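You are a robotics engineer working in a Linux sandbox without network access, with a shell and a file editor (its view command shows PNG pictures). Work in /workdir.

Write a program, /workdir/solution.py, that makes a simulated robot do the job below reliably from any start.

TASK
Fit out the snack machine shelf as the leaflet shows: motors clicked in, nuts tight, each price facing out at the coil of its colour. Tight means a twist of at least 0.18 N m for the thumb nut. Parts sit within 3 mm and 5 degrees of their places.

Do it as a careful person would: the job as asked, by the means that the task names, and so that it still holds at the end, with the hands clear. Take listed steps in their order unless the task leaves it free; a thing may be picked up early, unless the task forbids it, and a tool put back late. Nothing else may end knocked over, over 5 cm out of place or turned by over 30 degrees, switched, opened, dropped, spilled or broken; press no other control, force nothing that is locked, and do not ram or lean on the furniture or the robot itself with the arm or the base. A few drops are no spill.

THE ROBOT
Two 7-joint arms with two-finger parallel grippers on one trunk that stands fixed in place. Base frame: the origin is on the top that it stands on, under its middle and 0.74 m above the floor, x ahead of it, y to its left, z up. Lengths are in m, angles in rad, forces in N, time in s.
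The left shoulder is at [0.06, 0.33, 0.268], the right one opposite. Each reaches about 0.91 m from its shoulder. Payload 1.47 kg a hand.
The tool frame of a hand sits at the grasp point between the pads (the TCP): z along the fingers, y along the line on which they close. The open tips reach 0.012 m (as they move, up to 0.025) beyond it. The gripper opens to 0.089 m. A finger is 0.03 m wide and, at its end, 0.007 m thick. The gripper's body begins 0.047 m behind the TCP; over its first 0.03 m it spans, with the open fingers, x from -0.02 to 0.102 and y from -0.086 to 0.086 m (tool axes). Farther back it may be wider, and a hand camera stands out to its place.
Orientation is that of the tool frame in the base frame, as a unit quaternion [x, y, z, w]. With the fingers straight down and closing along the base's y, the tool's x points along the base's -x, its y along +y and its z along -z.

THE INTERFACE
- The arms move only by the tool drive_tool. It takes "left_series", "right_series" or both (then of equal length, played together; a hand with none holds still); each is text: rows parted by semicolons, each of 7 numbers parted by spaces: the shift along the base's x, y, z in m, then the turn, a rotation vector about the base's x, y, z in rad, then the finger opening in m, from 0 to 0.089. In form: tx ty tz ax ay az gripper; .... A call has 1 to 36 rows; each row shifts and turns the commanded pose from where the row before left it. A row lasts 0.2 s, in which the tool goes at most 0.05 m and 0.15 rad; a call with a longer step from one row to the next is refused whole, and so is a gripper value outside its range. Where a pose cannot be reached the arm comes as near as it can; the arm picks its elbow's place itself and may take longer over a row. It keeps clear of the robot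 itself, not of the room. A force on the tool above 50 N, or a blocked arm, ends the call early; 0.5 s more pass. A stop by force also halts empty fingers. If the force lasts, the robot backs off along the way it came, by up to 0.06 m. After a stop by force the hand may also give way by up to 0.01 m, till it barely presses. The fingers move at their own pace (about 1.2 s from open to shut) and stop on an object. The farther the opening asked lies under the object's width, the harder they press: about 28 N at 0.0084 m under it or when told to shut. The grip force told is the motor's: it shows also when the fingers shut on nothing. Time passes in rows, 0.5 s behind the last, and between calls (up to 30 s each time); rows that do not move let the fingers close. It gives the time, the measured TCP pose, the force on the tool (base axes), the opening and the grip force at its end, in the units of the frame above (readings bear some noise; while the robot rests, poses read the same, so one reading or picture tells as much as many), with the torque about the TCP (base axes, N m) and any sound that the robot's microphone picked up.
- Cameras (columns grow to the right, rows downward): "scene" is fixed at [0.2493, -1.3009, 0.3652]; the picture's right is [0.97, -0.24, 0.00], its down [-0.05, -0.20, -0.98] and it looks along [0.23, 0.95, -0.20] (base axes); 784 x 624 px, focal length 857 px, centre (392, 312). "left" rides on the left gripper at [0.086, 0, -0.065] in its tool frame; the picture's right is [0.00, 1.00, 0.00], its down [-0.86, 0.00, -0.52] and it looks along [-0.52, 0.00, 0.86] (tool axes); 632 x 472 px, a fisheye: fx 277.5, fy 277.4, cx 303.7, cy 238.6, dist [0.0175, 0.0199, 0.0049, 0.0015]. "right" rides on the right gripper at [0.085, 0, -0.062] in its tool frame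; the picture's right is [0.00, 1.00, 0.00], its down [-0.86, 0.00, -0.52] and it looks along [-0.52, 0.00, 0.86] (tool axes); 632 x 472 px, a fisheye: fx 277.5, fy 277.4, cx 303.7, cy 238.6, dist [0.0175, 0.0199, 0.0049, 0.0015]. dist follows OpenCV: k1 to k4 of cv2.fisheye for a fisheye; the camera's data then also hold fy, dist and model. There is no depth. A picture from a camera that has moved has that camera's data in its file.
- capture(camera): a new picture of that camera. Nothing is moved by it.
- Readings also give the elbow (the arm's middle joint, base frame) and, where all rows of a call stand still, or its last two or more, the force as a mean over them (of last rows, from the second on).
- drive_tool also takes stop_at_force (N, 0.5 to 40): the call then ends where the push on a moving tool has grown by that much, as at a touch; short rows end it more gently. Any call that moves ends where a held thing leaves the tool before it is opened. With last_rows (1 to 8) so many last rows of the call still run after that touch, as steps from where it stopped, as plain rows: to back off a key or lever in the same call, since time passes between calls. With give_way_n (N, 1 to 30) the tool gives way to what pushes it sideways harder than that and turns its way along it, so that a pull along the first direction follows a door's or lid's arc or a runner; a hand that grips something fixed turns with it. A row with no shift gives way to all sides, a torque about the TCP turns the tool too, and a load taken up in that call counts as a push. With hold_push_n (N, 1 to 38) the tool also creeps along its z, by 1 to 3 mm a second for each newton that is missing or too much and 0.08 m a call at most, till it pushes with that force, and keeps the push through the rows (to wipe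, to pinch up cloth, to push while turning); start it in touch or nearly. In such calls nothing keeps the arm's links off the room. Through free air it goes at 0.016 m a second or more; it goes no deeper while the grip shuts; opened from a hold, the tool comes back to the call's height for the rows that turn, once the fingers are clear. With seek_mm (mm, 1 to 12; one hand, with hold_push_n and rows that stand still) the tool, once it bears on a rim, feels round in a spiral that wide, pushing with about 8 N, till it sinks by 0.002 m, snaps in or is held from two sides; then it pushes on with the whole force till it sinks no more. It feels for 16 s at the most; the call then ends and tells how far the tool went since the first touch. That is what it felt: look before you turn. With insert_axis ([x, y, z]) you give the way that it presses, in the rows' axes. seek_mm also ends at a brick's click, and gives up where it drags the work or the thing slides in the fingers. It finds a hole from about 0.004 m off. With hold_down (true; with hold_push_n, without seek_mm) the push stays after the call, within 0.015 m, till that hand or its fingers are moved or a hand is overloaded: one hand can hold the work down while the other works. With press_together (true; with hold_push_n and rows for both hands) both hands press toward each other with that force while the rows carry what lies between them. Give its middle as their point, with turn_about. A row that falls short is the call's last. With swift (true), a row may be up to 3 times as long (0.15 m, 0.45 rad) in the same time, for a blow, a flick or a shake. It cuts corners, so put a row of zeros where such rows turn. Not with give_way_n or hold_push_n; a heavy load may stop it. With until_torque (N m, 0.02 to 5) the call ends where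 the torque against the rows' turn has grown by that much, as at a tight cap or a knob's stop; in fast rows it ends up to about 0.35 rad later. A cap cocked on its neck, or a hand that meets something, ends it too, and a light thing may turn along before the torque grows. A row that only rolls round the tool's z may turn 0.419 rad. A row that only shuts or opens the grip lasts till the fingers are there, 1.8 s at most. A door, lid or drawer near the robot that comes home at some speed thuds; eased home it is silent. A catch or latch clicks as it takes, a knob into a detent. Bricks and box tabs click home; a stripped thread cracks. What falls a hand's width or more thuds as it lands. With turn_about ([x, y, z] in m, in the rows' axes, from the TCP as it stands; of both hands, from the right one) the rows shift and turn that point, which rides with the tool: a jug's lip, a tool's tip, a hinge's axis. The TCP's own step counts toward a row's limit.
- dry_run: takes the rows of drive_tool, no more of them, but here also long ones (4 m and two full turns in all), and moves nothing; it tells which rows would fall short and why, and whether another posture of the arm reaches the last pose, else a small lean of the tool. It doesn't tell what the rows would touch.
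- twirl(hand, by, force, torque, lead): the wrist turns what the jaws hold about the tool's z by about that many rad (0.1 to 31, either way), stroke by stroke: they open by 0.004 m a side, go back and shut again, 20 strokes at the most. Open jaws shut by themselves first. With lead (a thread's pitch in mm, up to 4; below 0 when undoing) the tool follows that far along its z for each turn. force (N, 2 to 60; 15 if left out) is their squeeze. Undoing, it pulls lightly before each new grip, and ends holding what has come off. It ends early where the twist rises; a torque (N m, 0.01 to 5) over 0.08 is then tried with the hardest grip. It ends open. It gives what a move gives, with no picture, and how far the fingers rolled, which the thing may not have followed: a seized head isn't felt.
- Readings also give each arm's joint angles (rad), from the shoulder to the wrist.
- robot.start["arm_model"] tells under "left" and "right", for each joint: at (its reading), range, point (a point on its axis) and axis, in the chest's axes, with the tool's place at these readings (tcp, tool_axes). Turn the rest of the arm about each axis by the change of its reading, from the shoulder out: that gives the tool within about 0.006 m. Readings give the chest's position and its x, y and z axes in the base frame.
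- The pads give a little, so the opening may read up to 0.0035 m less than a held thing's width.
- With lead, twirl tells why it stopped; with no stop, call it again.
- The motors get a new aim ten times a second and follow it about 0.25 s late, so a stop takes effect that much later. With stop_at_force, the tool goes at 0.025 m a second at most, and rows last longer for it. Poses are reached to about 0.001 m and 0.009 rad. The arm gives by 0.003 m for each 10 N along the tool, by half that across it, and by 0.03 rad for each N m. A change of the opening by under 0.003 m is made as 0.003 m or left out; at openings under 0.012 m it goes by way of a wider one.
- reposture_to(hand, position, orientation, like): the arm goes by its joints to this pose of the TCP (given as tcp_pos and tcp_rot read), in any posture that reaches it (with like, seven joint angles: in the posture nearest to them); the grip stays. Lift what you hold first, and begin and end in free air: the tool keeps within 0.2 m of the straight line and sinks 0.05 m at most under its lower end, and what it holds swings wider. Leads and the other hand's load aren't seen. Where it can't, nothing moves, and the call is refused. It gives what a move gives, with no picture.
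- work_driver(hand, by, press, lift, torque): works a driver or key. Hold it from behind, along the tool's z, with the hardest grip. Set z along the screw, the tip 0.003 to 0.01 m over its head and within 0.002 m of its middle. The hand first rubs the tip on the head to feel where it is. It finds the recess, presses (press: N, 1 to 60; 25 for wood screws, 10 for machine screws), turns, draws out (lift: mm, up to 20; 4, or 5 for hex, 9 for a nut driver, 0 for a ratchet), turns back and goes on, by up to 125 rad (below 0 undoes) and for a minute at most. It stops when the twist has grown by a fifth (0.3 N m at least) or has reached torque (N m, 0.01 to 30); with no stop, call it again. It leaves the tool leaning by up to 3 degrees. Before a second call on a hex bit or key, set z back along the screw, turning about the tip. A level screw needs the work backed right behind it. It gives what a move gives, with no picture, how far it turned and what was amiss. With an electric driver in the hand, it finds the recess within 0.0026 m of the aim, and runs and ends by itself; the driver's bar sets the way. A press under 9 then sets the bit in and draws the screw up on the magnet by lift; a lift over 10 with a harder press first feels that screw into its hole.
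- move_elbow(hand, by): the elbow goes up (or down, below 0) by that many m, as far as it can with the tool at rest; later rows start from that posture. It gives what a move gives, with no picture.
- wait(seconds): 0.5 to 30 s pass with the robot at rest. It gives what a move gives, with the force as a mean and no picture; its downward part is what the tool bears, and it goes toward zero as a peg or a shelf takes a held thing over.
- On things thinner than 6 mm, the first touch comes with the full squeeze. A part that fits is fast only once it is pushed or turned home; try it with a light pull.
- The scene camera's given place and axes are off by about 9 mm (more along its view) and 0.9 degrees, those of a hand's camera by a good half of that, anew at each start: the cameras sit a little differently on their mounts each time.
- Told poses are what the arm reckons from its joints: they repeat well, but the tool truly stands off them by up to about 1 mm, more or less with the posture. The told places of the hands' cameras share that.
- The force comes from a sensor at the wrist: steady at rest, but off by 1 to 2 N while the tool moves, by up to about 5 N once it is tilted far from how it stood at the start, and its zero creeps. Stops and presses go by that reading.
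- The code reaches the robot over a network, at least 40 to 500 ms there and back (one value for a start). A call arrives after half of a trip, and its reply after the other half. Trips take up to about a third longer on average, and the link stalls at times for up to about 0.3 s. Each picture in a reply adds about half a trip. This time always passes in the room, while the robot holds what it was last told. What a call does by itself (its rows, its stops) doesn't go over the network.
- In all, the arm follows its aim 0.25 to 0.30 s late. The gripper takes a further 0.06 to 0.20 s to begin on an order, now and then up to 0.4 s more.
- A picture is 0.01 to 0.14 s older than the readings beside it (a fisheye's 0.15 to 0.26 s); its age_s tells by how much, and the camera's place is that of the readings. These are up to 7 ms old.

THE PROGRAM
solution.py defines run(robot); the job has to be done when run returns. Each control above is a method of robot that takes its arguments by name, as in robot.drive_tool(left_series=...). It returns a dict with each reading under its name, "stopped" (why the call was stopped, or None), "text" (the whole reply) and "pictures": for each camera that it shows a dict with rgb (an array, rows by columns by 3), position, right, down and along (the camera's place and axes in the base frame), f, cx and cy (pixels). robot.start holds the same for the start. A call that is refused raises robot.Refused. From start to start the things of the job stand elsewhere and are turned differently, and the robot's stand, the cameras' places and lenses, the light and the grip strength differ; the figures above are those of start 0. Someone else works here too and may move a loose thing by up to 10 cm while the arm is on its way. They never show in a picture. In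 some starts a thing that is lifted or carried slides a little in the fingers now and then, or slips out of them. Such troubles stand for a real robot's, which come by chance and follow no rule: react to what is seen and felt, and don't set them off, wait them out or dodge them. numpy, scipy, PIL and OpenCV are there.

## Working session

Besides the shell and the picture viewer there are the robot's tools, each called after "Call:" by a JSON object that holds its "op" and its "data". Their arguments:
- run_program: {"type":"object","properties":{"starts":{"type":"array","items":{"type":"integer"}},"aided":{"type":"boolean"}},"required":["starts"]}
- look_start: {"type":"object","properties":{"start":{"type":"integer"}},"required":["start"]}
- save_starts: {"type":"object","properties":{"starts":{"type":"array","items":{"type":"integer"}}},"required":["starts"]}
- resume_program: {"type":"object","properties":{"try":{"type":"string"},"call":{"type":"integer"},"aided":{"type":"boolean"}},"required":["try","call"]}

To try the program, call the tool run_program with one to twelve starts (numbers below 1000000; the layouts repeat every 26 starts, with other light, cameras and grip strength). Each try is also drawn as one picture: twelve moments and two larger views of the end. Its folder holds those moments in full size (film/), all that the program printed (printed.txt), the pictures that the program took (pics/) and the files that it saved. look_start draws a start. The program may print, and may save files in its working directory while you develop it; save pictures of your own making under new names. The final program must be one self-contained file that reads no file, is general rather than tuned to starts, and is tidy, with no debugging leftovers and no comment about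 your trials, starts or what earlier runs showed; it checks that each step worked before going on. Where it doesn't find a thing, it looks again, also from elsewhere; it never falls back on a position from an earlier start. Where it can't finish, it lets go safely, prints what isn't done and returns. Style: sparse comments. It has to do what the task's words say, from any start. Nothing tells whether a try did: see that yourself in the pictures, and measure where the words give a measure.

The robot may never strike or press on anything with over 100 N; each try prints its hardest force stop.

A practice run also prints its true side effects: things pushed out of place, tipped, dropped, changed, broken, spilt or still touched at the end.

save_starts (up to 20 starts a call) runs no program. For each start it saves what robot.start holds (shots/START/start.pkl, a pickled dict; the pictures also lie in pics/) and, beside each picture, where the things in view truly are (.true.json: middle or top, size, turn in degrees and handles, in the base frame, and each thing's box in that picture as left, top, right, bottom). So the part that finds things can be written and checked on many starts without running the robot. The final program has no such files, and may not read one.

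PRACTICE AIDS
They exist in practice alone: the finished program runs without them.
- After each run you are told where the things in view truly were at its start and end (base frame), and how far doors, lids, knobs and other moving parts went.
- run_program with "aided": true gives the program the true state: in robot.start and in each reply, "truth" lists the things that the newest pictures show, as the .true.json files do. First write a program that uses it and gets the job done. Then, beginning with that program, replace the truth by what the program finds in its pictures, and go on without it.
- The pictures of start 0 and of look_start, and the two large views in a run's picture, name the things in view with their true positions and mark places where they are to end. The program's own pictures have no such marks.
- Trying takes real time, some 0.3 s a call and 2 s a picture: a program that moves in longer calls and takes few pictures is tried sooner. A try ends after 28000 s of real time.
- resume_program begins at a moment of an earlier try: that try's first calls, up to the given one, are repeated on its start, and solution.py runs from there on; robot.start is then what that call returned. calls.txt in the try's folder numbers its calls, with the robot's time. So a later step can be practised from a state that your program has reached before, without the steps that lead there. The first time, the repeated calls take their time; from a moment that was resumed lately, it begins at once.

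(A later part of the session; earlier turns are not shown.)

```bash
cd /workdir && cat src/i_plan.py src/j_act.py src/k_job.py
```

```text
# ---------------------------------------------------------------- choosing how to move a part

class Hold:
    """An arm on a part in one pose: the grasp, the joint angles, the opening that clears it and what all that costs."""

    def __init__(self, arm, grasp, pose, q, cost):
        self.arm, self.grasp, self.pose, self.q, self.cost = arm, grasp, pose, q, cost
        self.gape = self.back = self.lift = self.pick = None

    @property
    def tool(self):
        return self.pose @ self.grasp.pose

    @property
    def poised(self):
        return self.tool @ shift(0, 0, -self.back)

    @property
    def hover(self):
        return moved(self.tool, self.lift * Z)


def holds(arm, pairs):
    """Those pairs of a grasp and a part's pose that the arm reaches from above, the handiest first."""
    pairs = [(grasp, pose, cost) for grasp, pose, cost in pairs if (pose[2, :3] @ grasp.pose[:3, 2]) < -0.35]
    if not pairs:
        return []
    tools = np.array([pose @ grasp.pose for grasp, pose, _ in pairs])
    joints, strains = arm.postures(tools)
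    found = [Hold(arm, grasp, pose, q, cost + strain + 3 * (1 + T[2, 2]))
             for (grasp, pose, cost), T, q, strain in zip(pairs, tools, joints, strains) if strain < np.inf]
    return sorted(found, key=lambda hold: hold.cost)


def workable(hold, kind, around):
    """Whether the hand has room there and on its way in and out; sets the opening and adds what a tight fit costs."""
    arm, T, grasp = hold.arm, hold.tool, hold.grasp
    if around.hand_gap(T, grasp.width, 0.001) < 0.0003 or around.links_gap(arm.links(hold.q))[0] < 0.01:
        return False
    own = carry(inv(grasp.pose), kind.shape.cloud).T
    ways = [T, moved(T, 0.015 * Z)] + [T @ shift(0, 0, -back) for back in (0.012, 0.03, 0.055)]
    room, hold.gape = max((round(min(boxes_gap(hand_boxes(gape), own, 0.008), *(around.hand_gap(W, gape, 0.008) for W in ways)), 5),
                           gape) for gape in grasp.gapes)
    if room < 0.0007:
        return False
    backs = np.array([0.085, 0.065, 0.045])
    tools = np.array([T @ shift(0, 0, -back) for back in backs])
    joints, found = arm.chain.settle(tools, np.tile(hold.q, (3, 1)))
    found &= (arm.strain(joints) < np.inf) & np.array([around.hand_gap(W, 0.05, 0.007) > 0.006 for W in tools])
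    hold.back, hold.cost = backs[found.argmax()], hold.cost + 6 * np.exp(-room / 0.002) + found.argmax()
    return found.any()


def first_workable(options, kind, arounds, count, tries=120):
    found = (hold for hold in options[:tries] if workable(hold, kind, arounds[hold.arm]))
    return sorted(itertools.islice(found, count), key=lambda hold: hold.cost)


class Planner:
    """Plans for one part, with everything else where it is now."""

    def __init__(self, table, thing):
        self.table, self.thing, self.kind = table, thing, thing.kind
        self.arounds = {arm: table.around(arm, thing, idle_arm=False) for arm in table.arms.values()}

    def picks(self, pose, grasps, count):
        return [hold for arm in self.arounds for hold in first_workable(
            holds(arm, [(g, pose, g.cost + self.thing.failures.get((arm, g), 0)) for g in grasps]), self.kind, self.arounds, count)]

    def puts(self, choices):
        """Holds for putting down, from pairs of a pick and a target with its extra cost."""
        found = []
        for arm in self.arounds:
            pairs = [(pick.grasp, target, pick.cost + extra) for pick, target, extra in choices if pick.arm is arm]
            found += holds(arm, pairs)
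        picks = {(pick.arm, pick.grasp): pick for pick, _, _ in choices}
        for put in found:
            put.pick = picks[put.arm, put.grasp]
            put.cost += 0.25 * np.abs(put.q - put.pick.q).max() + 3 * norm(put.tool[:3, 3] - put.pick.tool[:3, 3])
        return sorted(found, key=lambda hold: hold.cost)

    def portable(self, put):
        """Whether there is a way from the pick to a clear place just above the put; sets how high that is."""
        arm, around, pick = put.arm, self.arounds[put.arm], put.pick
        put.lift = next((lift for lift in np.arange(0.014, 0.12, 0.004)
                         if around.load_gap(moved(put.pose, lift * Z), self.kind) > 0.006), 0.12)
        q = arm.nearby(put.hover, put.q)
        return q is not None and bool(arm.route(around, pick.tool, pick.q, put.hover, q, pick.grasp.width,
                                                (self.kind, inv(pick.grasp.pose))))

    def direct(self, pose, seat, count=4):
        """The best way to take the part from a pose straight to its seat, if there is one."""
        picks = self.picks(pose, [g for g in self.kind.grasps if g.firm], 4 * count)
        puts = self.puts([(pick, seat @ twin, 0) for pick in picks for twin in self.kind.twins])
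        return next(filter(self.portable, first_workable(puts, self.kind, self.arounds, 2 * count)), None)

    def spots(self, near, count):
        """Free places on the table, each as the level pose of the part's middle, and how awkward they are."""
        random, table = np.random.default_rng(int(10 * sum(self.thing.failures.values()))), self.table
        points = np.c_[near[:2] + random.normal(size=(4000, 2)) * random.choice((0.06, 0.15, 0.35), (4000, 1)), np.zeros(4000)]
        clutter = np.vstack([carry(t.pose, t.kind.shape.cloud) for t in table.known(self.thing) if t.arm is None])
        room = cKDTree(clutter[clutter[:, 2] < 0.15, :2]).query(points[:, :2])[0] - self.kind.shape.radius
        odd = np.min([((norm(points[:, :2] - arm.chain.shoulder[:2]) - 0.48) / 0.17) ** 4 for arm in self.arounds], axis=0)
        free = np.flatnonzero((room > 0.012) & (odd < 4) & within(table.sides, points, self.kind.shape.radius + 0.05))[:count]
        return [(planar(*points[i, :2], random.uniform(0, 2 * np.pi)), 3 * np.exp(-room[i] / 0.025) + odd[i]) for i in free]

    def useful(self, pose, seat):
        """The grasps that take the part from a pose to its seat, or else to a rest that is tilted less."""
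        better = [rest for rest in self.kind.rests if tilt(rest, seat) < tilt(pose, seat) - 0.2]
        return [g for g in self.kind.grasps if self.clears_table(g, pose)
                and (g.firm or any(self.clears_table(g, rest) for rest in better))]

    def rest(self, pose, seat, worst):
        """The best way to put the part on the table, less than worst off its seated tilt, to take it on from there."""
        rests = [moved(rest, carry(rest, self.kind.shape.middle) * (-1, -1, 0)) for rest in self.kind.rests if tilt(rest, seat) < worst]
        grasps = [g for g in self.kind.grasps if any(self.clears_table(g, rest) for rest in rests)]
        picks = self.picks(pose, grasps, 12)
        ways = [(pick, rest, 8 * tilt(rest, seat)) for pick in picks for rest in rests if self.clears_table(pick.grasp, rest)]
        ways = sorted(ways, key=lambda way: way[0].cost + way[2] + 3 * (1 + way[1][2, :3] @ way[0].grasp.pose[:3, 2]))[:10]
        spots = self.spots(pose[:3, 3], 1800 // len(ways)) if ways else []
        puts = self.puts([(pick, spot @ rest, odd + off) for pick, rest, off in ways for spot, odd in spots])
        best, checked = None, 0
        for put in puts[:300]:
            if checked > 25 or best and put.cost > best.cost - 3:
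                break
            if workable(put, self.kind, self.arounds[put.arm]):
                checked += 1
                onward = self.direct(put.pose, seat, 1) if tilt(put.pose, seat) < 0.1 else min(
                    self.picks(put.pose, self.useful(put.pose, seat), 1), key=lambda hold: hold.cost, default=None)
                if onward and (not best or put.cost + onward.cost < best.cost) and self.portable(put):
                    best, put.cost = put, put.cost + onward.cost
        return best

    @staticmethod
    def clears_table(grasp, rest):
        T = rest @ grasp.pose
        return T[2, 2] < -0.35 and all(carry(T, corners_of(hand_boxes(opening)))[:, 2].min() > 0.0003
                                       for opening in (grasp.width, grasp.gapes[-1]))

    def next_move(self, seat):
        """A hold to put the part with, its pick beside it, and whether that puts it in its seat."""
        pose = self.thing.pose
        direct, off = self.direct(pose, seat), tilt(pose, seat)
        if direct and direct.cost < 14:
            return direct, True
        rest = self.rest(pose, seat, max(off - 0.2, 0.1))
        if direct and (not rest or direct.cost < rest.cost + 3):
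            return direct, True
        return rest or self.rest(pose, seat, off + 0.2) or self.rest(pose, seat, np.inf), False


def tilt(A, B):
    return np.arccos(np.clip(A[2, :3] @ B[2, :3], -1, 1))


# ---------------------------------------------------------------- handling a part

PUSH = {DIVIDER: 8, MOTOR: 5, COVER: 8, NUT: 3, **{kind: 4 for kind in COILS.values()}, **{kind: 12 for kind in TAGS.values()}}


class Errand:
    """One arm takes a part and puts it down again, on the table or in its seat."""

    def __init__(self, table, thing, put):
        self.table, self.thing, self.kind, self.arm, self.put, self.pick = table, thing, thing.kind, put.arm, put, put.pick

    def blame(self, penalty):
        key = self.arm, self.pick.grasp
        self.thing.failures[key] = self.thing.failures.get(key, 0) + penalty

    def size_up(self):
        """Goes to the part and checks that it and its neighbours are still where they were."""
        table, thing, arm, pick = self.table, self.thing, self.arm, self.pick
        self.blame(1.5)
        table.make_way(arm, [pick.q, self.put.q])
        arm.travel(table.around(arm), pick.poised, arm.nearby(pick.poised, pick.q), max(pick.gape, 0.05))
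        self.blame(-1.5)
        view = table.snap(arm)
        if not table.refit(thing, view):
            table.lose(thing, view)
        table.audit(view, thing)
        if any(t.lost for t in table.parts) or apart(self.kind, thing.pose, pick.pose) > 0.006:
            raise Snag('something has moved')
        pick.pose = thing.pose

    def take(self):
        table, thing, arm, pick, width = self.table, self.thing, self.arm, self.pick, self.pick.grasp.width
        arm.set_jaw(pick.gape)
        short = arm.close_in(pick.tool, pick.tool[:3, 2], 0.02, 5)
        thing.haunts = [thing.pose, self.put.pose]
        if short < 0.0025:
            arm.set_jaw(0.0)
        if short >= 0.0025 or not max(0.5 * width, width - 0.004) < arm.read('opening') < width + 0.003:
            self.blame(2)
            arm.set_jaw(max(pick.gape, min(arm.read('opening') + 0.006, 0.089)))
            arm.glide(pick.poised, 0.015)
            table.lose(thing)
            raise Snag('the grasp missed')
        off = untwist(inv(arm.pose) @ pick.tool) * (1, 0, 1, 0, 1, 0)
        thing.pose, thing.arm, thing.tilted, arm.load = twist(off) @ inv(pick.grasp.pose), arm, False, thing

    def bring(self):
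        arm, put = self.arm, self.put
        arm.glide(moved(arm.aim, 0.012 * Z), 0.004)
        arm.travel(self.table.around(arm), put.hover, arm.nearby(put.hover, put.q))

    def let_go(self, pose):
        thing, arm = self.thing, self.arm
        thing.pose, thing.arm, arm.load = pose, None, None
        arm.set_jaw(self.put.gape)
        arm.follow(between(arm.aim, arm.aim @ shift(0, 0, -0.015), 0.005)
                   + between(arm.aim @ shift(0, 0, -0.015), arm.aim @ shift(0, 0, -self.put.back), 0.02))
        arm.set_jaw(max(self.put.gape, 0.05))

    def set_down(self, pose):
        table, thing, arm = self.table, self.thing, self.arm
        table.gauge_load(table.snap(arm))
        short = arm.close_in(pose @ inv(thing.pose), -Z, 0.008, 3, 0.002)
        self.let_go(pose)
        if short > 0.004:
            table.lose(thing)

    def give_up(self):
        """Takes the part back to where it came from, unless it has fallen."""
        table, thing, arm, pick = self.table, self.thing, self.arm, self.pick
        arm.call('wait', seconds=1.0)
        if arm.read('opening') < max(0.5 * pick.grasp.width, pick.grasp.width - 0.005):
            thing.pose, thing.arm, arm.load = arm.pose @ thing.pose, None, None
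            table.lose(thing)
            arm.drive([moved(arm.aim, 0.01 * Z)] + [moved(arm.aim, 0.03 * Z)], pick.gape)
            return
        self.put, pick.lift = pick, self.kind.rise + 0.01
        self.bring()
        self.set_down(pick.pose)

    def fit(self, seat):
        table, thing = self.table, self.thing
        self.insert(moved(seat, 0.006 * Z) if self.kind is NUT else seat)
        if self.kind is NUT:
            self.tighten()
        thing.seat = seat
        self.let_go(table.shelf.pose @ seat)
        view = table.snap(self.arm)
        table.gauge_shelf(view)
        table.inspect(thing, view)

    def lower(self, seat):
        """Lowers the part into its seat; gives the tool's pose for that and how far short of it the part caught."""
        table, arm = self.table, self.arm
        view = table.snap(arm)
        table.gauge_load(view)
        table.gauge_shelf(view)
        goal = table.shelf.pose @ seat @ self.twin(seat) @ inv(self.thing.pose) @ inv(twist(view.error))
        arm.glide(moved(goal, (arm.aim[2, 3] - goal[2, 3]) * Z))
        return goal, arm.close_in(goal, -Z, min(self.kind.rise, self.put.lift - 0.008), PUSH[self.kind], 0.003)

    def twin(self, seat):
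        seated = self.table.shelf.pose @ seat
        return min(self.kind.twins, key=lambda twin: norm(untwist(inv(seated @ twin) @ self.put.pose)[3:]))

    def insert(self, seat):
        arm = self.arm
        for attempt in range(4):
            goal, short = self.lower(seat)
            if short > self.slack and attempt:
                arm.drive([arm.aim] * 5, hold_push_n=10, seek_mm=5, insert_axis=[0, 0, -1])
                short = arm.pose[2, 3] - goal[2, 3]
                if self.slack < short < 0.5 * self.kind.rise:
                    arm.feel([moved(arm.aim, -(short + 0.002) * Z)], PUSH[self.kind], 0.002)
                    short = arm.pose[2, 3] - goal[2, 3]
            if short <= self.slack and (self.kind is not MOTOR or self.click(goal)):
                return
            arm.glide(moved(arm.aim, (goal[2, 3] + self.put.lift - arm.aim[2, 3]) * Z), 0.01)
        self.blame(4)
        raise Snag('it does not go in')

    @property
    def slack(self):
        return 0.004 if self.kind is MOTOR else 0.0023

    def click(self, goal):
        arm = self.arm
        for force in (20, 32, 40):
            arm.feel([moved(arm.aim, -force * 0.0006 * Z)], force, 0.002)
            heard = arm.state['heard']
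            arm.glide(moved(arm.aim, max(arm.pose[2, 3] - arm.aim[2, 3], 0) * Z), 0.004)
            if heard and 'snap' in heard:
                return True
        return False

    def tighten(self):
        arm = self.arm
        for _ in range(4):
            stopped = arm.call('twirl', hand=arm.name, by=31, force=20, torque=0.25, lead=1.0)
            arm.catch_up(True)
            if stopped and 'torque asked' in stopped:
                return
        raise Snag('the nut does not get tight')


# ---------------------------------------------------------------- the job

STEPS = [(kind, shift(*np.array(place) * MM)) for kind, place in (
    *((DIVIDER, (x, -19.3, FLOOR)) for x in (-36, 36)),
    *((MOTOR, (x, 105.7, FLOOR)) for x in LANES.values()),
    *((COILS[colour], (x, 64, 6)) for colour, x in LANES.items()),
    (COVER, (0, STUD_Y, POST_TOP)),
    *((NUT, (x, STUD_Y, 67)) for x in (-36, 36)),
    *((TAGS[colour], (x, POCKET_Y, 9.5)) for colour, x in LANES.items()))]


class Job:
    def __init__(self, robot):
        self.table, self.errand = Table(robot), None

    def pending(self):
        return [(kind, seat) for kind, seat in STEPS if not any(t.seat is seat for t in self.table.parts)]

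    def find_lost(self):
        if self.table.shelf.lost:
            self.table.follow_shelf()
        for thing in self.table.parts:
            if thing.lost:
                self.table.locate(thing, thing.middle)

    def plan(self, kind, seat):
        seated = self.table.shelf.pose @ seat
        loose = [t for t in self.table.parts if t.kind is kind and t.seat is None]
        for thing in sorted(loose, key=lambda t: tilt(t.pose, seated) + norm(t.middle - seated[:3, 3]) + 0.1 * sum(t.failures.values())):
            put, final = Planner(self.table, thing).next_move(seated)
            if put:
                return Errand(self.table, thing, put), final
        raise Snag('no way to take it')

    def attempt(self, kind, seat):
        """One errand toward a seat."""
        self.recover()
        self.find_lost()
        self.errand, final = self.plan(kind, seat)
        self.errand.size_up()
        self.errand.take()
        self.errand.bring()
        if final:
            self.errand.fit(seat)
        else:
            self.errand.set_down(self.errand.put.pose)

    def recover(self):
        if self.errand and self.errand.arm.load:
            self.errand.give_up()

    def prepare(self):
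        self.table.survey()
        self.table.find_shelf()
        self.table.take_stock()

    def work(self):
        tries = {}
        while self.pending():
            kind, seat = self.pending()[0]
            tries[id(seat)] = tries.get(id(seat), 0) + 1
            if tries[id(seat)] > 10:
                raise Snag(f'the {kind.name} cannot be fitted')
            try:
                self.attempt(kind, seat)
            except Snag as snag:
                print(f'{kind.name}: {snag}')


def run(robot):
    job = Job(robot)
    try:
        job.prepare()
        job.work()
    except Snag as snag:
        print(f'Stopped: {snag}. Not done: ' + ', '.join(kind.name for kind, _ in job.pending()))
```

```bash
cd /workdir && sed -n 18,52p src/g_find.py; cat dev/z_dev.py; cat dev/mk.sh dev/build.sh dev/ck.py dev/held.py; ls runs
```

```text
    r, g, b = np.log((pixels + 10) / (wood + 10)).astype(np.float32).T[:, :, None]
    warm, rise, warm_spread, green, green_spread, low, high = PALETTE.T
    light = (r + g + b) / 3
    blur = 1 + np.clip(-light, 0, 1.2)
    off = (((r - b - warm + rise * np.maximum(light, -1.2)) / (warm_spread * blur)) ** 2
           + ((g - (r + b) / 2 - green) / (green_spread * blur)) ** 2
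           + ((light - np.clip(light, low, high)) / 0.25) ** 2)
    odds = -4 * np.log1p(off / 5) - 0.5 * np.log(warm_spread * green_spread * (high - low + 0.5))
    return np.clip(8 * (odds - odds.max(1, keepdims=True)), -127, 0).astype(np.int8)


def grain(image):
    """The strength and direction of edges as the cosine and sine of twice their angle, sharp to blurred."""
    gx, gy = (cv2.Sobel(image, cv2.CV_32F, *order, scale=0.25) for order in ((1, 0), (0, 1)))
    xx, yy, xy = (gx * gx).sum(2), (gy * gy).sum(2), (gx * gy).sum(2)
    field = np.dstack([xx - yy, 2 * xy]) / (xx + yy + 250)[..., None]
    field = cv2.resize(field, None, fx=0.5, fy=0.5, interpolation=cv2.INTER_AREA)
    return [(cv2.GaussianBlur(field, (0, 0), blur) * blur).reshape(-1, 2).astype(np.float16) for blur in (0.8, 1.8, 4)]


def ground(view, height=0.0):
    """Where each ray of a view meets a level plane."""
    T = view.pose
    rays = view.camera.rays @ T[:3, :3].T
    return T[:2, 3] + rays[:, :2] * ((height - T[2, 3]) / np.minimum(rays[:, 2:], -0.01))


def develop(view, bare):
    """Reads a view's colours against those of the table, which may show in the bare cells."""
    pixels = cv2.resize(view.image, None, fx=0.5, fy=0.5, interpolation=cv2.INTER_AREA).reshape(-1, 3).astype(np.float32)
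    r, g, b = np.log(pixels + 10).T
    wooden = bare & (pixels[:, 1] > 110) & (np.abs(r - b - 0.33) < 0.17) & (np.abs(g - (r + b) / 2 - 0.04) < 0.08)
    if wooden.sum() > 2500 or view.camera.wood is None:
        view.camera.wood = np.median(pixels[wooden if wooden.any() else bare], axis=0)
    view.tints, view.edges = tints(pixels, view.camera.wood), grain(view.image)


# ================= development only
import io, os, pickle, sys, time, traceback
np.set_printoptions(suppress=True, precision=2, linewidth=200)
KINDS = {k.name: k for k in (SHELF, DIVIDER, MOTOR, COVER, NUT, LEAFLET, RACK, HOLDER, FULL_RACK, COLUMN, MAST, *COILS.values(), *TAGS.values())}
GRASPS = {id(g): (k.name, i) for k in KINDS.values() for i, g in enumerate(k.grasps)}
DEV = dict(calls=0, job=None, views=0, log=None, truth=[])
RESUME = None
cv2.setNumThreads(1)


class Pk(pickle.Pickler):
    def persistent_id(s, o):
        if isinstance(o, Kind): return 'k', o.name
        if isinstance(o, Grasp): return ('g',) + GRASPS[id(o)]
        if isinstance(o, Counted): return 'r',
        if isinstance(o, Chain): return 'c', o.name
        if isinstance(o, View) and s.short: return 'v', o.file, o.arm, o.camera, o.error
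        if isinstance(o, Camera): return 'm', o.name, o.picture, o.error, o.doubt, o.wood
    def reducer_override(s, o):
        if isinstance(o, type) and o.__name__ in ('Job', 'Table', 'Arm', 'Thing', 'Hold', 'Errand'): return eval, ('__import__("builtins").DEVG["%s"]' % o.__name__,)
        return NotImplemented
import builtins; builtins.DEVG = globals()


def load_view(file, arm, camera, error):
    d = pickle.load(open(file, 'rb')); v = View.__new__(View)
    v.camera, v.arm, v.opening, v.told, v.error, v.layers, v.file = camera, arm, d['opening'], d['told'], error, {}, file
    v.image = cv2.imdecode(d['png'], 1); v.name = os.path.basename(file)[:-4]
    wood = camera.wood; camera.wood = d['wood']; develop(v, np.zeros(len(camera.rays), bool)); camera.wood = wood
    return v


def load_ck(file, robot=None, views=True):
    start = pickle.load(open(os.path.dirname(file) + '/model.pkl', 'rb')); cams = {}; memo = {}
    class Up(pickle.Unpickler):
        def persistent_load(s, p):
            if p[0] == 'k': return KINDS[p[1]]
            if p[0] == 'g': return KINDS[p[1]].grasps[p[2]]
            if p[0] == 'r': return robot
            if p[0] == 'c':
                c = Chain(start['arm_model'][p[1]], frame(np.array(start['chest axes']).T, start['chest position'])); c.name = p[1]; return c
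            if p[0] == 'v':
                if p[1] not in memo: memo[p[1]] = load_view(os.path.dirname(file) + '/../' + p[1], *p[2:]) if views else None
                return memo[p[1]]
            if p[0] == 'm':
                if p[1] not in cams:
                    c = cams[p[1]] = Camera(dict(p[2], rgb=np.zeros((472, 632, 3)))); c.name, c.picture, c.error, c.doubt, c.wood = p[1:]
                return cams[p[1]]
    return Up(open(file, 'rb')).load()


def log(*a):
    if DEV['log']: print('%d t%.0f c%.0f' % (DEV['calls'], DEV['job'].table.state['time'] if DEV['job'] else 0, time.process_time()), *a, file=DEV['log'], flush=True)
    elif DEV.get('echo'): print(*a)


def checkpoint(tag, **extra):
    if not DEV['log']: return
    st = DEV['job'].table.state; keep = {k: st.pop(k) for k in ('pictures', 'arm_model') if k in st}
    p = Pk(open('ck%04d_%s.pkl' % (DEV['calls'], tag), 'wb')); p.short = True
    p.dump(dict(job=DEV['job'], truth=DEV['truth'], **extra)); st.update(keep)


def pstr(T): return '%s r%s' % (np.round(T[:3, 3] * 1000, 1).tolist(), np.round(np.degrees(Rotation.from_matrix(T[:3, :3]).as_rotvec()), 1).tolist())


def vs_truth(thing):
    want = {'red coil': 'red snack', 'yellow coil': 'yellow snack', 'green coil': 'green snack', 'motor': 'coil motor', 'rack of dividers': 'rack'}.get(thing.kind.name, thing.kind.name)
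    c = [t for t in DEV['truth'] if want in t['name'] and not (want == 'divider' and 'rack' in t['name'])]
    if not c or thing.arm: return ''
    t = min(c, key=lambda t: norm(thing.middle - t['centre']))
    return 'ERR %s yaw%.0f tilt %.0f/%.0f' % (np.round((thing.middle - t['centre']) * 1000).tolist(), np.degrees(wrap(heading(thing.pose) - np.radians(t['yaw']))), np.degrees(np.arccos(np.clip(thing.pose[2, 2], -1, 1))), t['tilt'])


class Counted:
    def __init__(s, robot): s.robot, s.start, s.Refused = robot, robot.start, robot.Refused
    def __getattr__(s, name):
        def call(**a):
            DEV['calls'] += 1
            try: r = getattr(s.robot, name)(**a)
            except s.Refused as e:
                log('  !', name, 'REFUSED', str(e)[:200]); raise
            for t in r.get('truth') or []:
                DEV['truth'] = [u for u in DEV['truth'] if u['name'] != t['name'] or norm(np.subtract(u['centre'], t['centre'])) > 0.012] + [t]
            h = a.get('hand') or ('left' if 'left_series' in a else 'right' if 'right_series' in a else None)
            if h:
                log('  .', name[:5], h[0], '%dr' % (a.get(h + '_series', '').count(';') + 1), {k: v for k, v in a.items() if k in ('stop_at_force', 'seek_mm', 'hold_push_n')} or '', np.round(np.array(r[h + '_tcp_pos']) * 1000, 1).tolist(), 'F', r[h + '_wrist_force'], 'op %.1f' % (r[h + '_opening'] * 1000), r.get('heard') or '', (r['stopped'] or '')[:110], r['text'][-200:].replace('\n', '|') if name == 'twirl' or 'seek_mm' in a else '')
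            return r
        return call


def spy(cls, name, after):
    f = getattr(cls, name)
    def g(s, *a, **k):
        try: r = f(s, *a, **k)
        except Snag as e:
            if not getattr(e, 'told', 0): log('SNAG in', name, e)
            e.told = 1; raise
        after(s, r, *a); return r
    setattr(cls, name, g)


def before(cls, name, pre):
    f = getattr(cls, name)
    def g(s, *a, **k):
        pre(s, *a); return f(s, *a, **k)
    setattr(cls, name, g)


_camera = Camera.__init__
def _cam(s, picture): _camera(s, picture); s.picture = {k: v for k, v in picture.items() if k != 'rgb'}
Camera.__init__ = _cam


def _snap(s, v, arm):
    if not DEV['log']: return
    arm.camera.name = arm.name; v.file = os.path.basename(os.getcwd()) + '/v%04d.pkl' % DEV['calls']
    pickle.dump(dict(png=cv2.imencode('.png', v.image)[1], told=v.told, opening=v.opening, wood=arm.camera.wood), open('../' + v.file, 'wb'))
    log('snap', arm.name); checkpoint('snap')


def desc(t): return 'None' if t is None else '%s m%.0f l%.0f e%.2f c%.2f x%.0f %s %s' % (t.kind.name, t.merit, getattr(t, 'lead', -1), t.edge_share, t.colour_share, t.extent, 'TILTED' if t.tilted else '', vs_truth(t) or pstr(t.pose))
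def gidx(h): return '%s g%d c%.1f gape%.0f back%.0f' % (h.arm.name, GRASPS[id(h.grasp)][1], h.cost, h.gape * 1000, h.back * 1000)
spy(Table, 'snap', _snap)
spy(Table, 'search', lambda s, r, *a: log('search', desc(r)))
spy(Table, 'calibrate', lambda s, r, *a: log('calibrate %.2f' % r, vs_truth(s.shelf), [np.round(a.camera.error * 1000, 1).tolist() for a in s.arms.values()]))
spy(Table, 'refit', lambda s, r, t, v: log('refit', r, t.kind.name, pstr(t.pose @ inv(DEV['was'])).split(' r')[1], np.round((t.middle - carry(DEV['was'], t.kind.shape.middle)) * 1000, 1), vs_truth(t)))
before(Table, 'refit', lambda s, t, v: DEV.update(was=t.pose))
before(Table, 'gauge_load', lambda s, v: DEV.update(was=v.arm.load.pose))
spy(Table, 'gauge_load', lambda s, r, v: log('gauge_load', pstr(v.arm.load.pose @ inv(DEV['was']))))
before(Table, 'gauge_shelf', lambda s, v: DEV.update(was=s.shelf.pose))
spy(Table, 'gauge_shelf', lambda s, r, v: log('gauge_shelf %.2f' % s.share, pstr(inv(DEV['was']) @ s.shelf.pose), 'view', np.round(v.error[:3] * 1000, 1)))
spy(Table, 'lose', lambda s, r, t, *a: log('LOSE', t.kind.name))
spy(Job, 'plan', lambda s, r, *a: log('PLAN', r[0].kind.name, 'final' if r[1] else 'rest', 'pick', gidx(r[0].pick), 'put', gidx(r[0].put), 'lift%.0f' % (r[0].put.lift * 1000)))
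spy(Errand, 'lower', lambda s, r, *a: log('lower short %.1f' % (r[1] * 1000), 'off', pstr(inv(s.table.shelf.pose @ a[0]) @ s.arm.pose @ s.thing.pose)))
Job.done = property(lambda s: 14 - len(s.pending()))
before(Job, 'attempt', lambda s, *a: (log('ATTEMPT', s.done, a[0].name), checkpoint('try%02d' % s.done)))
spy(Table, 'inspect', lambda s, r, t, v: log('inspect', desc(r), 'off', np.round((r.middle - t.middle) @ s.shelf.pose[:3, :3] * 1000, 1), pstr(inv(t.pose) @ r.pose).split(' r')[1]))
for _c, _names in ((Errand, 'size_up take bring set_down insert tighten let_go give_up fit'), (Job, 'attempt prepare recover find_lost')):
    for _n in _names.split():
        if hasattr(_c, _n): spy(_c, _n, lambda *a: None)
_job = Job.__init__
def _init(s, robot):
    if RESUME:
        ck = load_ck(RESUME, robot); s.__dict__.update(ck['job'].__dict__); DEV['truth'] = ck['truth']
        s.table.state.update({k: v for k, v in robot.start.items() if k != 'pictures'}); s.prepare = lambda: None
        Job.prepare = lambda s: None; del s.prepare
        DEV['calls'] = int(os.path.basename(RESUME)[2:6]); open('model.pkl', 'wb').write(open(os.path.dirname(RESUME) + '/model.pkl', 'rb').read())
    else:
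        _job(s, robot); pickle.dump({k: v for k, v in robot.start.items() if k != 'pictures'}, open('model.pkl', 'wb'))
        for a in s.table.arms.values(): a.chain.name = a.name
    DEV['job'] = s
Job.__init__ = _init
_run = run
def run(robot):
    DEV['log'] = open('log.txt', 'w'); DEV['truth'] = list(robot.start.get('truth') or [])
    try: _run(Counted(robot))
    except Exception: log(traceback.format_exc()); print(traceback.format_exc()[-500:])
    import resource
    log('END done', DEV['job'].done, 'MB', resource.getrusage(0).ru_maxrss // 1024); checkpoint('end')
#!/bin/bash
cd /workdir; cat src/[a-y]_*.py dev/z_dev.py > solution.py
[ -n "$1" ] && echo "RESUME = '/workdir/$1'" >> solution.py
python3 -m py_compile solution.py
#!/bin/bash
cd /workdir; cat "$@" > solution.py; python3 -m py_compile solution.py
import glob
for f in sorted(glob.glob('/workdir/src/[a-y]_*.py')): exec(compile(open(f).read(),f,'exec'))
exec(compile(open('/workdir/dev/z_dev.py').read(),'z_dev','exec'))
exec(open('/workdir/dev/lib.py').read().split("np.set_printoptions",1)[1].split('\n',1)[1])
DEV['echo']=True
def ck(run,pat,i=0,views=True):
    f=sorted(glob.glob(f'/workdir/runs/{run}/ck{pat}*.pkl'))[i]; d=load_ck(f,None,views); DEV['truth']=d['truth']; return d['job']
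exec(open('/workdir/dev/ck.py').read())
for run in sys.argv[1:]:
    last=None
    for f in sorted(glob.glob(f'/workdir/runs/{run}/ck*_snap.pkl')):
        d=load_ck(f,None,False); DEV['truth']=d['truth']
        for a in d['job'].table.arms.values():
            if a.load:
                t=Thing(a.load.kind,a.pose@a.load.pose); want={'red coil': 'red snack', 'yellow coil': 'yellow snack', 'green coil': 'green snack', 'motor': 'coil motor'}.get(t.kind.name,t.kind.name)
                c=min([u for u in d['truth'] if want in u['name'] and 'rack' not in u['name']],key=lambda u:norm(t.middle-u['centre']))
                e=(c['centre']-t.middle)@a.pose[:3,:3]*1000; s='%s %s true-model(tool) %s tilt %.0f/%.0f'%(os.path.basename(f)[2:6],t.kind.name,e.round(),np.degrees(np.arccos(min(t.pose[2,2],1))),c['tilt'])
                if norm(e)>2 or abs(np.degrees(np.arccos(min(t.pose[2,2],1)))-c['tilt'])>1.6: print(run,s)
002_start1
004_start1
005_start2
006_start8
007_start20
008_start20
009_start20
010_start20
011_start20
012_start20
013_start20
014_start0
014_start1
014_start18
015_start0
015_start10
015_start11
015_start12
015_start2
015_start3
015_start4
015_start5
015_start6
015_start7
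015_start8
015_start9
016_start0
016_start20
017_start0
017_start2
017_start20
017_start3
017_start5
017_start6
018_start6
019_start2
```

```bash
cd /workdir && cat dev/sim.py dev/simall.sh; cat dev/lib.py; cat dev/ed.py
```

```text
"""kinematic dry run of the job: sim.py first step"""
exec(open('/workdir/dev/ck.py').read())
DEV['echo']=False
class Sim:
    class Refused(Exception): pass
    def __init__(s,start): s.start=start; s.time=0; s.notes=[]
    def attach(s,tb):
        s.tb=tb; s.q={n:a.joints for n,a in tb.arms.items()}; s.cmd={n:a.aim for n,a in tb.arms.items()}; s.op={n:float(a.read('opening')) for n,a in tb.arms.items()}; s.width=.02
    def reply(s,h,**k):
        T=s.cmd[h]; return {'time':s.time,'stopped':None,h+'_tcp_pos':T[:3,3],h+'_tcp_rot':Rotation.from_matrix(T[:3,:3]).as_quat(),h+'_joint angles':s.q[h],h+'_opening':s.op[h],h+'_wrist_force':np.zeros(3),**k}
    def check(s,h,poses,qs,what):
        a=s.tb.arms[h]; ar=s.tb.around(a,getattr(s,'target',None)); ar.floor=0
        g=min(ar.hand_gap(T,s.op[h]) for T in poses); l=ar.links_gap(a.links(np.array(qs))).min(); m=1
        if a.load:
            sh=a.load.kind.shape
            for T in poses:
                P=ar.points[:,np.abs(ar.points[0]-T[0,3])<.2].T; P=carry(inv(T@a.load.pose),P); P=P[norm(P-sh.middle)<sh.radius+.01]
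                if len(P): m=min(m,sh.gap(P).min(),*([cKDTree(sh.wire).query(P)[0].min()-.002] if len(sh.wire) else []))
        if g<.001 or l<0 or m<.002: s.notes.append('%s(%s h%.0f l%.0f m%.0f)'%(what,h[0],g*1e3,l*1e3,min(m,.099)*1e3))
    def drive_tool(s,left_series=None,right_series=None,**o):
        for h,ser in(('left',left_series),('right',right_series)):
            if not ser: continue
            a=s.tb.arms[h]; poses=[]; qs=[]; rows=np.array([r.split() for r in ser.split(';')],float)
            assert len(rows)<=36 and norm(rows[:,:3]).max()<=.05 and norm(rows[:,3:6]).max()<=.15
            for r in rows:
                T=s.cmd[h]; N=frame(Rotation.from_rotvec(r[3:6]).as_matrix()@T[:3,:3],T[:3,3]+r[:3])
                for P in between(T,N,.008,.05):
                    q,ok=a.chain.settle(P[None],s.q[h][None])
                    if not ok[0] or a.chain.room(q).min()<0: s.notes.append('UNREACH%s'%q[0].round(1)); return s.reply(h,stopped='unreachable')
                    s.q[h]=q[0]; poses.append(P); qs.append(q[0])
                s.cmd[h]=N; s.time+=.2
            if not o and norm(poses[0][:3,3]-poses[-1][:3,3])>.03 and norm(poses[0][:2,3]-poses[-1][:2,3])>.004:
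                k=[i for i,P in enumerate(poses) if norm(P[:2,3]-poses[0][:2,3])>.002]
                s.check(h,[poses[i] for i in k],[qs[i] for i in k],'drive')
            s.op[h]=rows[-1,6] or s.width
            return s.reply(h,heard='snap')
    def reposture_to(s,hand,position,orientation,like):
        a=s.tb.arms[hand]; qs=np.linspace(s.q[hand],like,40); s.check(hand,a.chain.forward(qs)[0],qs,'repos')
        s.cmd[hand]=frame(Rotation.from_quat(orientation).as_matrix(),position); s.q[hand]=np.array(like); s.time+=3; return s.reply(hand)
    def twirl(s,hand,**k): return s.reply(hand,stopped='the torque asked for')
    def wait(s,seconds): return {'stopped':None}
def stub():
    def fit(s,kind,seat):
        for _ in range(4):
            try:
                if s.attempt(kind,seat): return
            except Snag as e:
                print(e); s.recover()
                if 'take it' in str(e): break
        raise Snag
    Job.fit=fit
    Table.snap=lambda s,a:type('V',(),dict(error=np.zeros(6),arm=a))
    Table.refit=lambda *a:True; Table.audit=Table.gauge_load=lambda *a:None
    def gs(s,v):
        for t in s.parts:
            if t.seat is not None: t.pose=s.shelf.pose@t.seat
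    Table.gauge_shelf=gs
    def pre(e): r=e.table.robot; r.width=e.pick.grasp.width; r.target=e.thing
    before(Errand,'take',pre)
    spy(Job,'plan',lambda s,r,*a:s.table.robot.notes.append('%s%.0f'%(r[0].arm.name[0].upper() if r[1] else r[0].arm.name[0],r[0].put.cost)))
def from_survey(f):
    n=int(f.split('start')[1].split('/')[0]); cams,views,things,D=load_fitted(f); cache=f.replace('survey','sides')
    if not os.path.exists(cache):
        sv=[v for v in views if v.name[1]=='s']
        for v in sv: develop(v,(v.scenery([])[1]!=UNSEEN)&(norm(ground(v)-(.35,-.25))<.5))
        pickle.dump(table_sides(sv,np.array([(.06,.33),(.06,-.33)])),open(cache,'wb'))
    r=Sim(pickle.load(open(f'/workdir/shots/{n}/start.pkl','rb'))); job=Job.__new__(Job); _job(job,r); tb=job.table; tb.sides=pickle.load(open(cache,'rb'))
    th=[true_thing(t) for t in D['truth']]; th=[t for i,t in enumerate(th) if t.kind not in(RACK,HOLDER) and not any(u.kind is t.kind and norm(u.middle-t.middle)<.01 for u in th[:i])]
    dv=[t for t in th if t.kind is DIVIDER]; tg=[t for t in th if t.kind in TAGS.values()]
    tb.parts=[t for t in th if t.kind not in(SHELF,LEAFLET)]; tb.shelf=[t for t in th if t.kind is SHELF][0]; lf=[t for t in th if t.kind is LEAFLET][0]
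    if dv: th.append(Thing(RACK,planar(*np.mean([t.pose[:2,3] for t in dv],0),heading(dv[0].pose))))
    th.append(Thing(HOLDER,planar(*np.median([t.middle[:2] for t in tg],0),heading(tg[0].pose))))
    tb.things+=th; tb.stocked=True; tb.walls=walls_round(tb.sides,lf.pose[:2,1]); r.attach(tb); return n,job
def from_ck(f):
    r=Sim(None); job=load_ck(f,r,False)['job']; job.table.views=[]; r.attach(job.table); return int(f.split('start')[1].split('/')[0]),job
def dry(n,job,until=14):
    tb=job.table; r=tb.robot; out=[]; t0=time.time(); builtins.print,pr=(lambda *a:r.notes.append('['+str(a[0]).split(': ')[-1]+']')),print
    while job.done<until:
        kind,seat=STEPS[job.done]; r.notes=[]
        try: job.fit(kind,seat)
        except Snag as e:
            r.notes=r.notes[:6]+['FAIL']; c=[t for t in tb.parts if t.kind is kind and t.seat is None]
            for a in tb.arms.values():
                if a.load: a.load.arm=None; a.load=None
            if c: c[0].seat=seat; c[0].pose=tb.shelf.pose@seat; c[0].lost=False
        out.append(kind.name.split()[-1][:3]+':'+','.join(r.notes)); job.done+=1
    builtins.print=pr; print(n,'%.0fs'%(time.time()-t0),*out,flush=True)
if __name__=='__main__':
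    stub()
    for f in SURVEYS[int(sys.argv[1])::int(sys.argv[2])]: dry(*from_survey(f))
#!/bin/bash
cd /workdir; export OMP_NUM_THREADS=1; (timeout 570 python3 dev/sim.py 0 2 $1 > /tmp/a.txt 2>&1 & timeout 570 python3 dev/sim.py 1 2 $1 > /tmp/b.txt 2>&1; wait); (grep -h "^[0-9]" /tmp/a.txt /tmp/b.txt | sort -n; grep -v "^[0-9]" /tmp/a.txt | tail -4;  grep -v "^[0-9]" /tmp/b.txt | tail -4) | cut -c1-420
import glob,pickle,sys,time,json,os
for f in sorted(glob.glob('/workdir/src/[a-y]_*.py')): exec(compile(open(f).read(),f,'exec'))
np.set_printoptions(suppress=True,precision=3,linewidth=200)
def tile(L,cols,out):
    L=list(L)
    while len(L)%cols: L.append(L[0]*0)
    cv2.imwrite(out,np.vstack([np.hstack(L[i:i+cols]) for i in range(0,len(L),cols)]))
class FakeArm:
    def __init__(s,name): s.name=name; s.load=None
    def set(s,last): s.last=last; s.pose=frame(Rotation.from_quat(last[s.name+'_tcp_rot']).as_matrix(),last[s.name+'_tcp_pos']); return s
    def read(s,k): return np.array(s.last[s.name+'_'+k],float)
CN={v:k for k,v in NAMES.items()}
def true_thing(t):
    n=t['name']; T=planar(*t['centre'][:2],np.radians(t['yaw'])); z=t['foot_top_z'][0]
    if 'shelf' in n: return Thing(SHELF,T)
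    if n=='leaflet': return Thing(LEAFLET,T)
    if 'rack' in n: return Thing(RACK,T)
    if 'holder' in n: return Thing(HOLDER,T)
    if 'divider' in n: return Thing(DIVIDER,T@shift(0,0,z))
    if 'tag' in n: return Thing(TAGS[CN[n.split()[0]]],T@shift(0,0,z))
    if 'snack coil' in n: return Thing(COILS[CN[n.split()[0]]],T@shift(0,.069,max(z,0)))
    if 'cover' in n: return Thing(COVER,T@shift(0,0,z))
    if 'nut' in n: return Thing(NUT,T@shift(0,0,z))
    if 'motor' in n: return Thing(MOTOR,T@shift(0,.0075,z) if t['tilt']<45 else T@shift(0,.0285,.027)@turn(X,np.pi/2))
def load_survey(f):
    D=pickle.load(open(f,'rb')); arms={h:FakeArm(h) for h in('left','right')}; cams={}; views=[]
    for x in D['shots']:
        h=x['hand']
        if h not in cams: cams[h]=Camera(x['pic'])
        v=View(cams[h],x['pic'],arms[h].set(x['last'])); v.name=h[0]+x['name']; views.append(v)
    things=[]
    for t in D['truth']:
        a=true_thing(t)
        if not any(b.kind is a.kind and norm(b.middle-a.middle)<.01 for b in things): things.append(a)
    return cams,views,things,D
def overlay(v,things,zoom=1,size=None,centre=None,gam=.8,others=None,label=''):
    size=size or(632,472); c=np.array((304,238) if centre is None else v.camera.project(carry(inv(v.pose),centre)) if len(centre)==3 else centre)
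    M=np.array([[-zoom,0,size[0]/2+zoom*c[0]],[0,-zoom,size[1]/2+zoom*c[1]]],float)
    im=cv2.warpAffine(v.image[...,::-1],M,size,flags=cv2.INTER_CUBIC); im=(255*(im/255.)**gam).astype('u1')
    for t in things:
        T=v.seen(t); p=outline(v,t.kind.shape,T,v.scenery([o for o in(others or things) if o is not t and o.kind.name!='fingers'],t.kind.name!='fingers')[0])[0]
        for u in v.camera.project(carry(T,p))@M[:,:2].T+M[:,2]: cv2.circle(im,(int(u[0]*16),int(u[1]*16)),9 if zoom<2 else 12,(255,0,255),-1,cv2.LINE_AA,4)
    cv2.putText(im,getattr(v,'name','')+' '+label,(4,16),0,.5,(255,255,0),2)
    return im
SURVEYS=sorted(glob.glob('/workdir/runs/015*/survey.pkl'),key=lambda f:int(f.split('start')[1].split('/')[0]))+['/workdir/runs/014_start1/survey.pkl','/workdir/runs/014_start18/survey.pkl']
def load_fitted(f):
    cams,views,things,D=load_survey(f); a,b,c=pickle.load(open(f.replace('survey','fitted'),'rb'))
    for x,e in zip(cams.values(),a): x.error=e; x.doubt=.0015
    for x,e in zip(views,b): x.error=e
    for x,e in zip(things,c): x.pose=e
    return cams,views,things,D
def sub(f,a,b):
    f='/workdir/src/'+f if '/' not in f else f
    s=open(f).read(); assert s.count(a)==1,(f,s.count(a),a); open(f,'w').write(s.replace(a,b))
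def cut(f,a,z,b):
    """replace from the start of a up to (not including) z"""
    f='/workdir/src/'+f if '/' not in f else f
    s=open(f).read(); assert s.count(a)==1,(f,s.count(a),a); i=s.index(a); j=len(s) if z is None else s.index(z,i+1); open(f,'w').write(s[:i]+b+s[j:])
```

```bash
cd /workdir && for r in 017_start0 017_start3 017_start5 017_start6; do echo $r; grep -B1 "\. twirl" runs/$r/log.txt | grep -v "^--" | cut -c1-190; done; grep -h twirl runs/017_start5/calls.txt | head -3 | cut -c1-300
```

```text
017_start0
017_start3
425 t881 c123 lower short 2.2 off [0.1, 0.3, 2.2] r[0.2, 0.3, 119.7]
426 t881 c123   . twirl r 1r  [467.2, -27.5, 106.0] F [-0.3, 0.0, 0.6] op 38.9   1, 2.756]|right_elbow: [0.161, -0.2471, 0.5349]|chest position: [-0.0001, -0.0, 0.268]|chest axes: [[1.0, 0.0
427 t946 c124   . twirl r 1r  [467.5, -27.7, 104.2] F [-0.8, 0.1, 0.7] op 37.2   01, 2.747]|right_elbow: [0.163, -0.247, 0.5349]|chest position: [-0.0001, -0.0, 0.268]|chest axes: [[1.0, 0.0
428 t1009 c124   . twirl r 1r  [467.1, -27.3, 103.5] F [-0.8, 0.1, 0.8] op 36.4  the twist at the wrist rose to the torque asked for ion: [-0.0001, -0.0, 0.268]|chest axes: [[1.0, 0.0, 0.0],
448 t1080 c125 lower short 0.1 off [-0.3, 0.0, 0.0] r[-0.1, -0.2, 120.1]
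449 t1080 c125   . twirl r 1r  [520.5, -76.0, 103.1] F [-0.4, 0.0, 0.9] op 37.9   813, 2.609]|right_elbow: [0.184, -0.253, 0.527]|chest position: [-0.0001, -0.0, 0.268]|chest axes: [[1.0, 0.
450 t1143 c125   . twirl r 1r  [520.0, -76.3, 100.9] F [-0.7, 0.5, 0.8] op 37.2   6, 2.78]|right_elbow: [0.1801, -0.2458, 0.5271]|chest position: [-0.0001, -0.0, 0.268]|chest axes: [[1.0, 0.
451 t1206 c125   . twirl r 1r  [520.3, -76.4, 99.8] F [-0.6, 0.0, 0.8] op 36.7  the twist at the wrist rose to the torque asked for ion: [-0.0001, -0.0, 0.268]|chest axes: [[1.0, 0.0, 0.0], 
017_start5
346 t621 c78 lower short -0.4 off [0.0, -0.0, -0.5] r[0.1, 0.3, 119.7]
347 t621 c78   . twirl r 1r  [458.4, -46.3, 101.0] F [0.5, -0.8, 0.8] op 38.4   59, 0.016, 0.738, 2.728]|right_elbow: [0.154, -0.2601, 0.542]|chest position: [-0.0002, 0.0001, 0.268]|chest a
348 t685 c78   . twirl r 1r  [458.2, -46.3, 97.7] F [0.7, -1.0, 0.6] op 36.3    -0.007, 0.728, 2.752]|right_elbow: [0.1541, -0.2588, 0.5409]|chest position: [-0.0002, 0.0001, 0.268]|chest ax
349 t747 c78   . twirl r 1r  [458.2, -46.4, 97.0] F [0.7, -0.7, 0.5] op 37.3  the twist at the wrist rose to the torque asked for ]|chest position: [-0.0002, 0.0001, 0.268]|chest axes: [[1.0
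376 t810 c80 lower short 0.1 off [-0.5, 0.4, -0.0] r[-0.1, -0.1, 120.0]
377 t810 c80   . twirl r 1r  [513.4, -93.4, 102.1] F [0.8, -0.4, 0.8] op 38.4   44, 0.077, 0.801, 2.723]|right_elbow: [0.175, -0.2551, 0.5319]|chest position: [-0.0002, 0.0001, 0.268]|chest 
378 t875 c80   . twirl r 1r  [513.6, -93.7, 101.1] F [1.9, -2.5, 0.0] op 37.3   056, 0.07, 0.782, 2.73]|right_elbow: [0.1741, -0.256, 0.5332]|chest position: [-0.0002, 0.0001, 0.268]|chest a
379 t937 c80   . twirl r 1r  [512.8, -93.9, 101.0] F [0.8, -0.7, 0.6] op 37.3  the twist at the wrist rose to the torque asked for ]|chest position: [-0.0002, 0.0001, 0.268]|chest axes: [[1.
017_start6
402 t814 c87 lower short 0.3 off [0.5, -0.5, 0.2] r[0.3, 0.0, -90.1]
403 t814 c87   . twirl r 1r  [390.8, -243.2, 101.4] F [-1.0, -0.2, 0.1] op 37.3   , 0.251, 0.682, 3.056]|right_elbow: [0.0371, -0.288, 0.5619]|chest position: [-0.0001, 0.0002, 0.2679]|chest
404 t880 c87   . twirl r 1r  [391.0, -242.9, 99.1] F [-1.2, 0.1, -0.1] op 37.3   6, 0.49, 0.735, 3.065]|right_elbow: [0.027, -0.2391, 0.5489]|chest position: [-0.0001, 0.0002, 0.2679]|chest 
405 t942 c87   . twirl r 1r  [391.0, -243.1, 98.9] F [-1.3, -0.1, 0.6] op 37.3  the twist at the wrist rose to the torque asked for |chest position: [-0.0001, 0.0002, 0.2679]|chest axes: [[1
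449 t1047 c92 lower short 0.7 off [0.3, -0.1, 0.5] r[0.5, -0.1, 0.1]
450 t1047 c92   . twirl r 1r  [336.0, -195.0, 102.0] F [-0.7, -0.1, 0.7] op 38.9   56, 0.555, 0.803, 3.044]|right_elbow: [-0.03, -0.2491, 0.54]|chest position: [-0.0001, 0.0002, 0.2679]|ches
451 t1114 c92   . twirl r 1r  [336.0, -194.2, 109.3] F [-0.6, -0.2, 0.7] op 0.0  the grip shut on nothing w: [0.001, -0.3283, 0.5601]|chest position: [-0.0001, 0.0002, 0.2679]|chest axes: [[
452 t1177 c92   . twirl r 1r  [336.1, -194.1, 109.5] F [-0.9, -0.2, 0.7] op 0.0  the jaws are shut, and hold nothing , -0.3281, 0.5602]|chest position: [-0.0001, 0.0002, 0.2679]|chest axes: 
453 t1180 c92   . twirl r 1r  [336.1, -194.1, 109.5] F [-0.8, -0.2, 0.8] op 0.0  the jaws are shut, and hold nothing , -0.3281, 0.5602]|chest position: [-0.0001, 0.0002, 0.2679]|chest axes: 
347 685.3 s twirl
348 747.2 s twirl
349 772.4 s twirl
```

```bash
cd /workdir && grep -h "REFUSED" runs/017_start*/log.txt | cut -d' ' -f4- | cut -c1-220 | sort | uniq -c | sort -rn | head -8; grep -h "\. twirl" runs/017_start5/log.txt | head -3 | cut -c150-500; ls runs/017_start5 | grep -v "^ck\|^v0"
```

```text
      9   ! reposture_to REFUSED it found no way there; nothing moved
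osition: [-0.0002, 0.0001, 0.268]|chest axes: [[1.0, 0.0, 0.0], [0.0, 1.0, 0.0], [0.0, 0.0, 1.0]]|fingers rolled: 20.246|strokes: 7
sition: [-0.0002, 0.0001, 0.268]|chest axes: [[1.0, 0.0, 0.0], [0.0, 1.0, 0.0], [0.0, 0.0, 1.0]]|fingers rolled: 15.708|strokes: 6
-0.0002, 0.0001, 0.268]|chest axes: [[1.0, 0.0, 0.0], [0.0, 1.0, 0.0], [0.0, 0.0, 1.0]]|fingers rolled: 2.147|strokes: 3|stopped: the twist at the wrist rose to the torque asked for
calls.txt
film
film.png
log.txt
model.pkl
pics
printed.txt
solution.py
```

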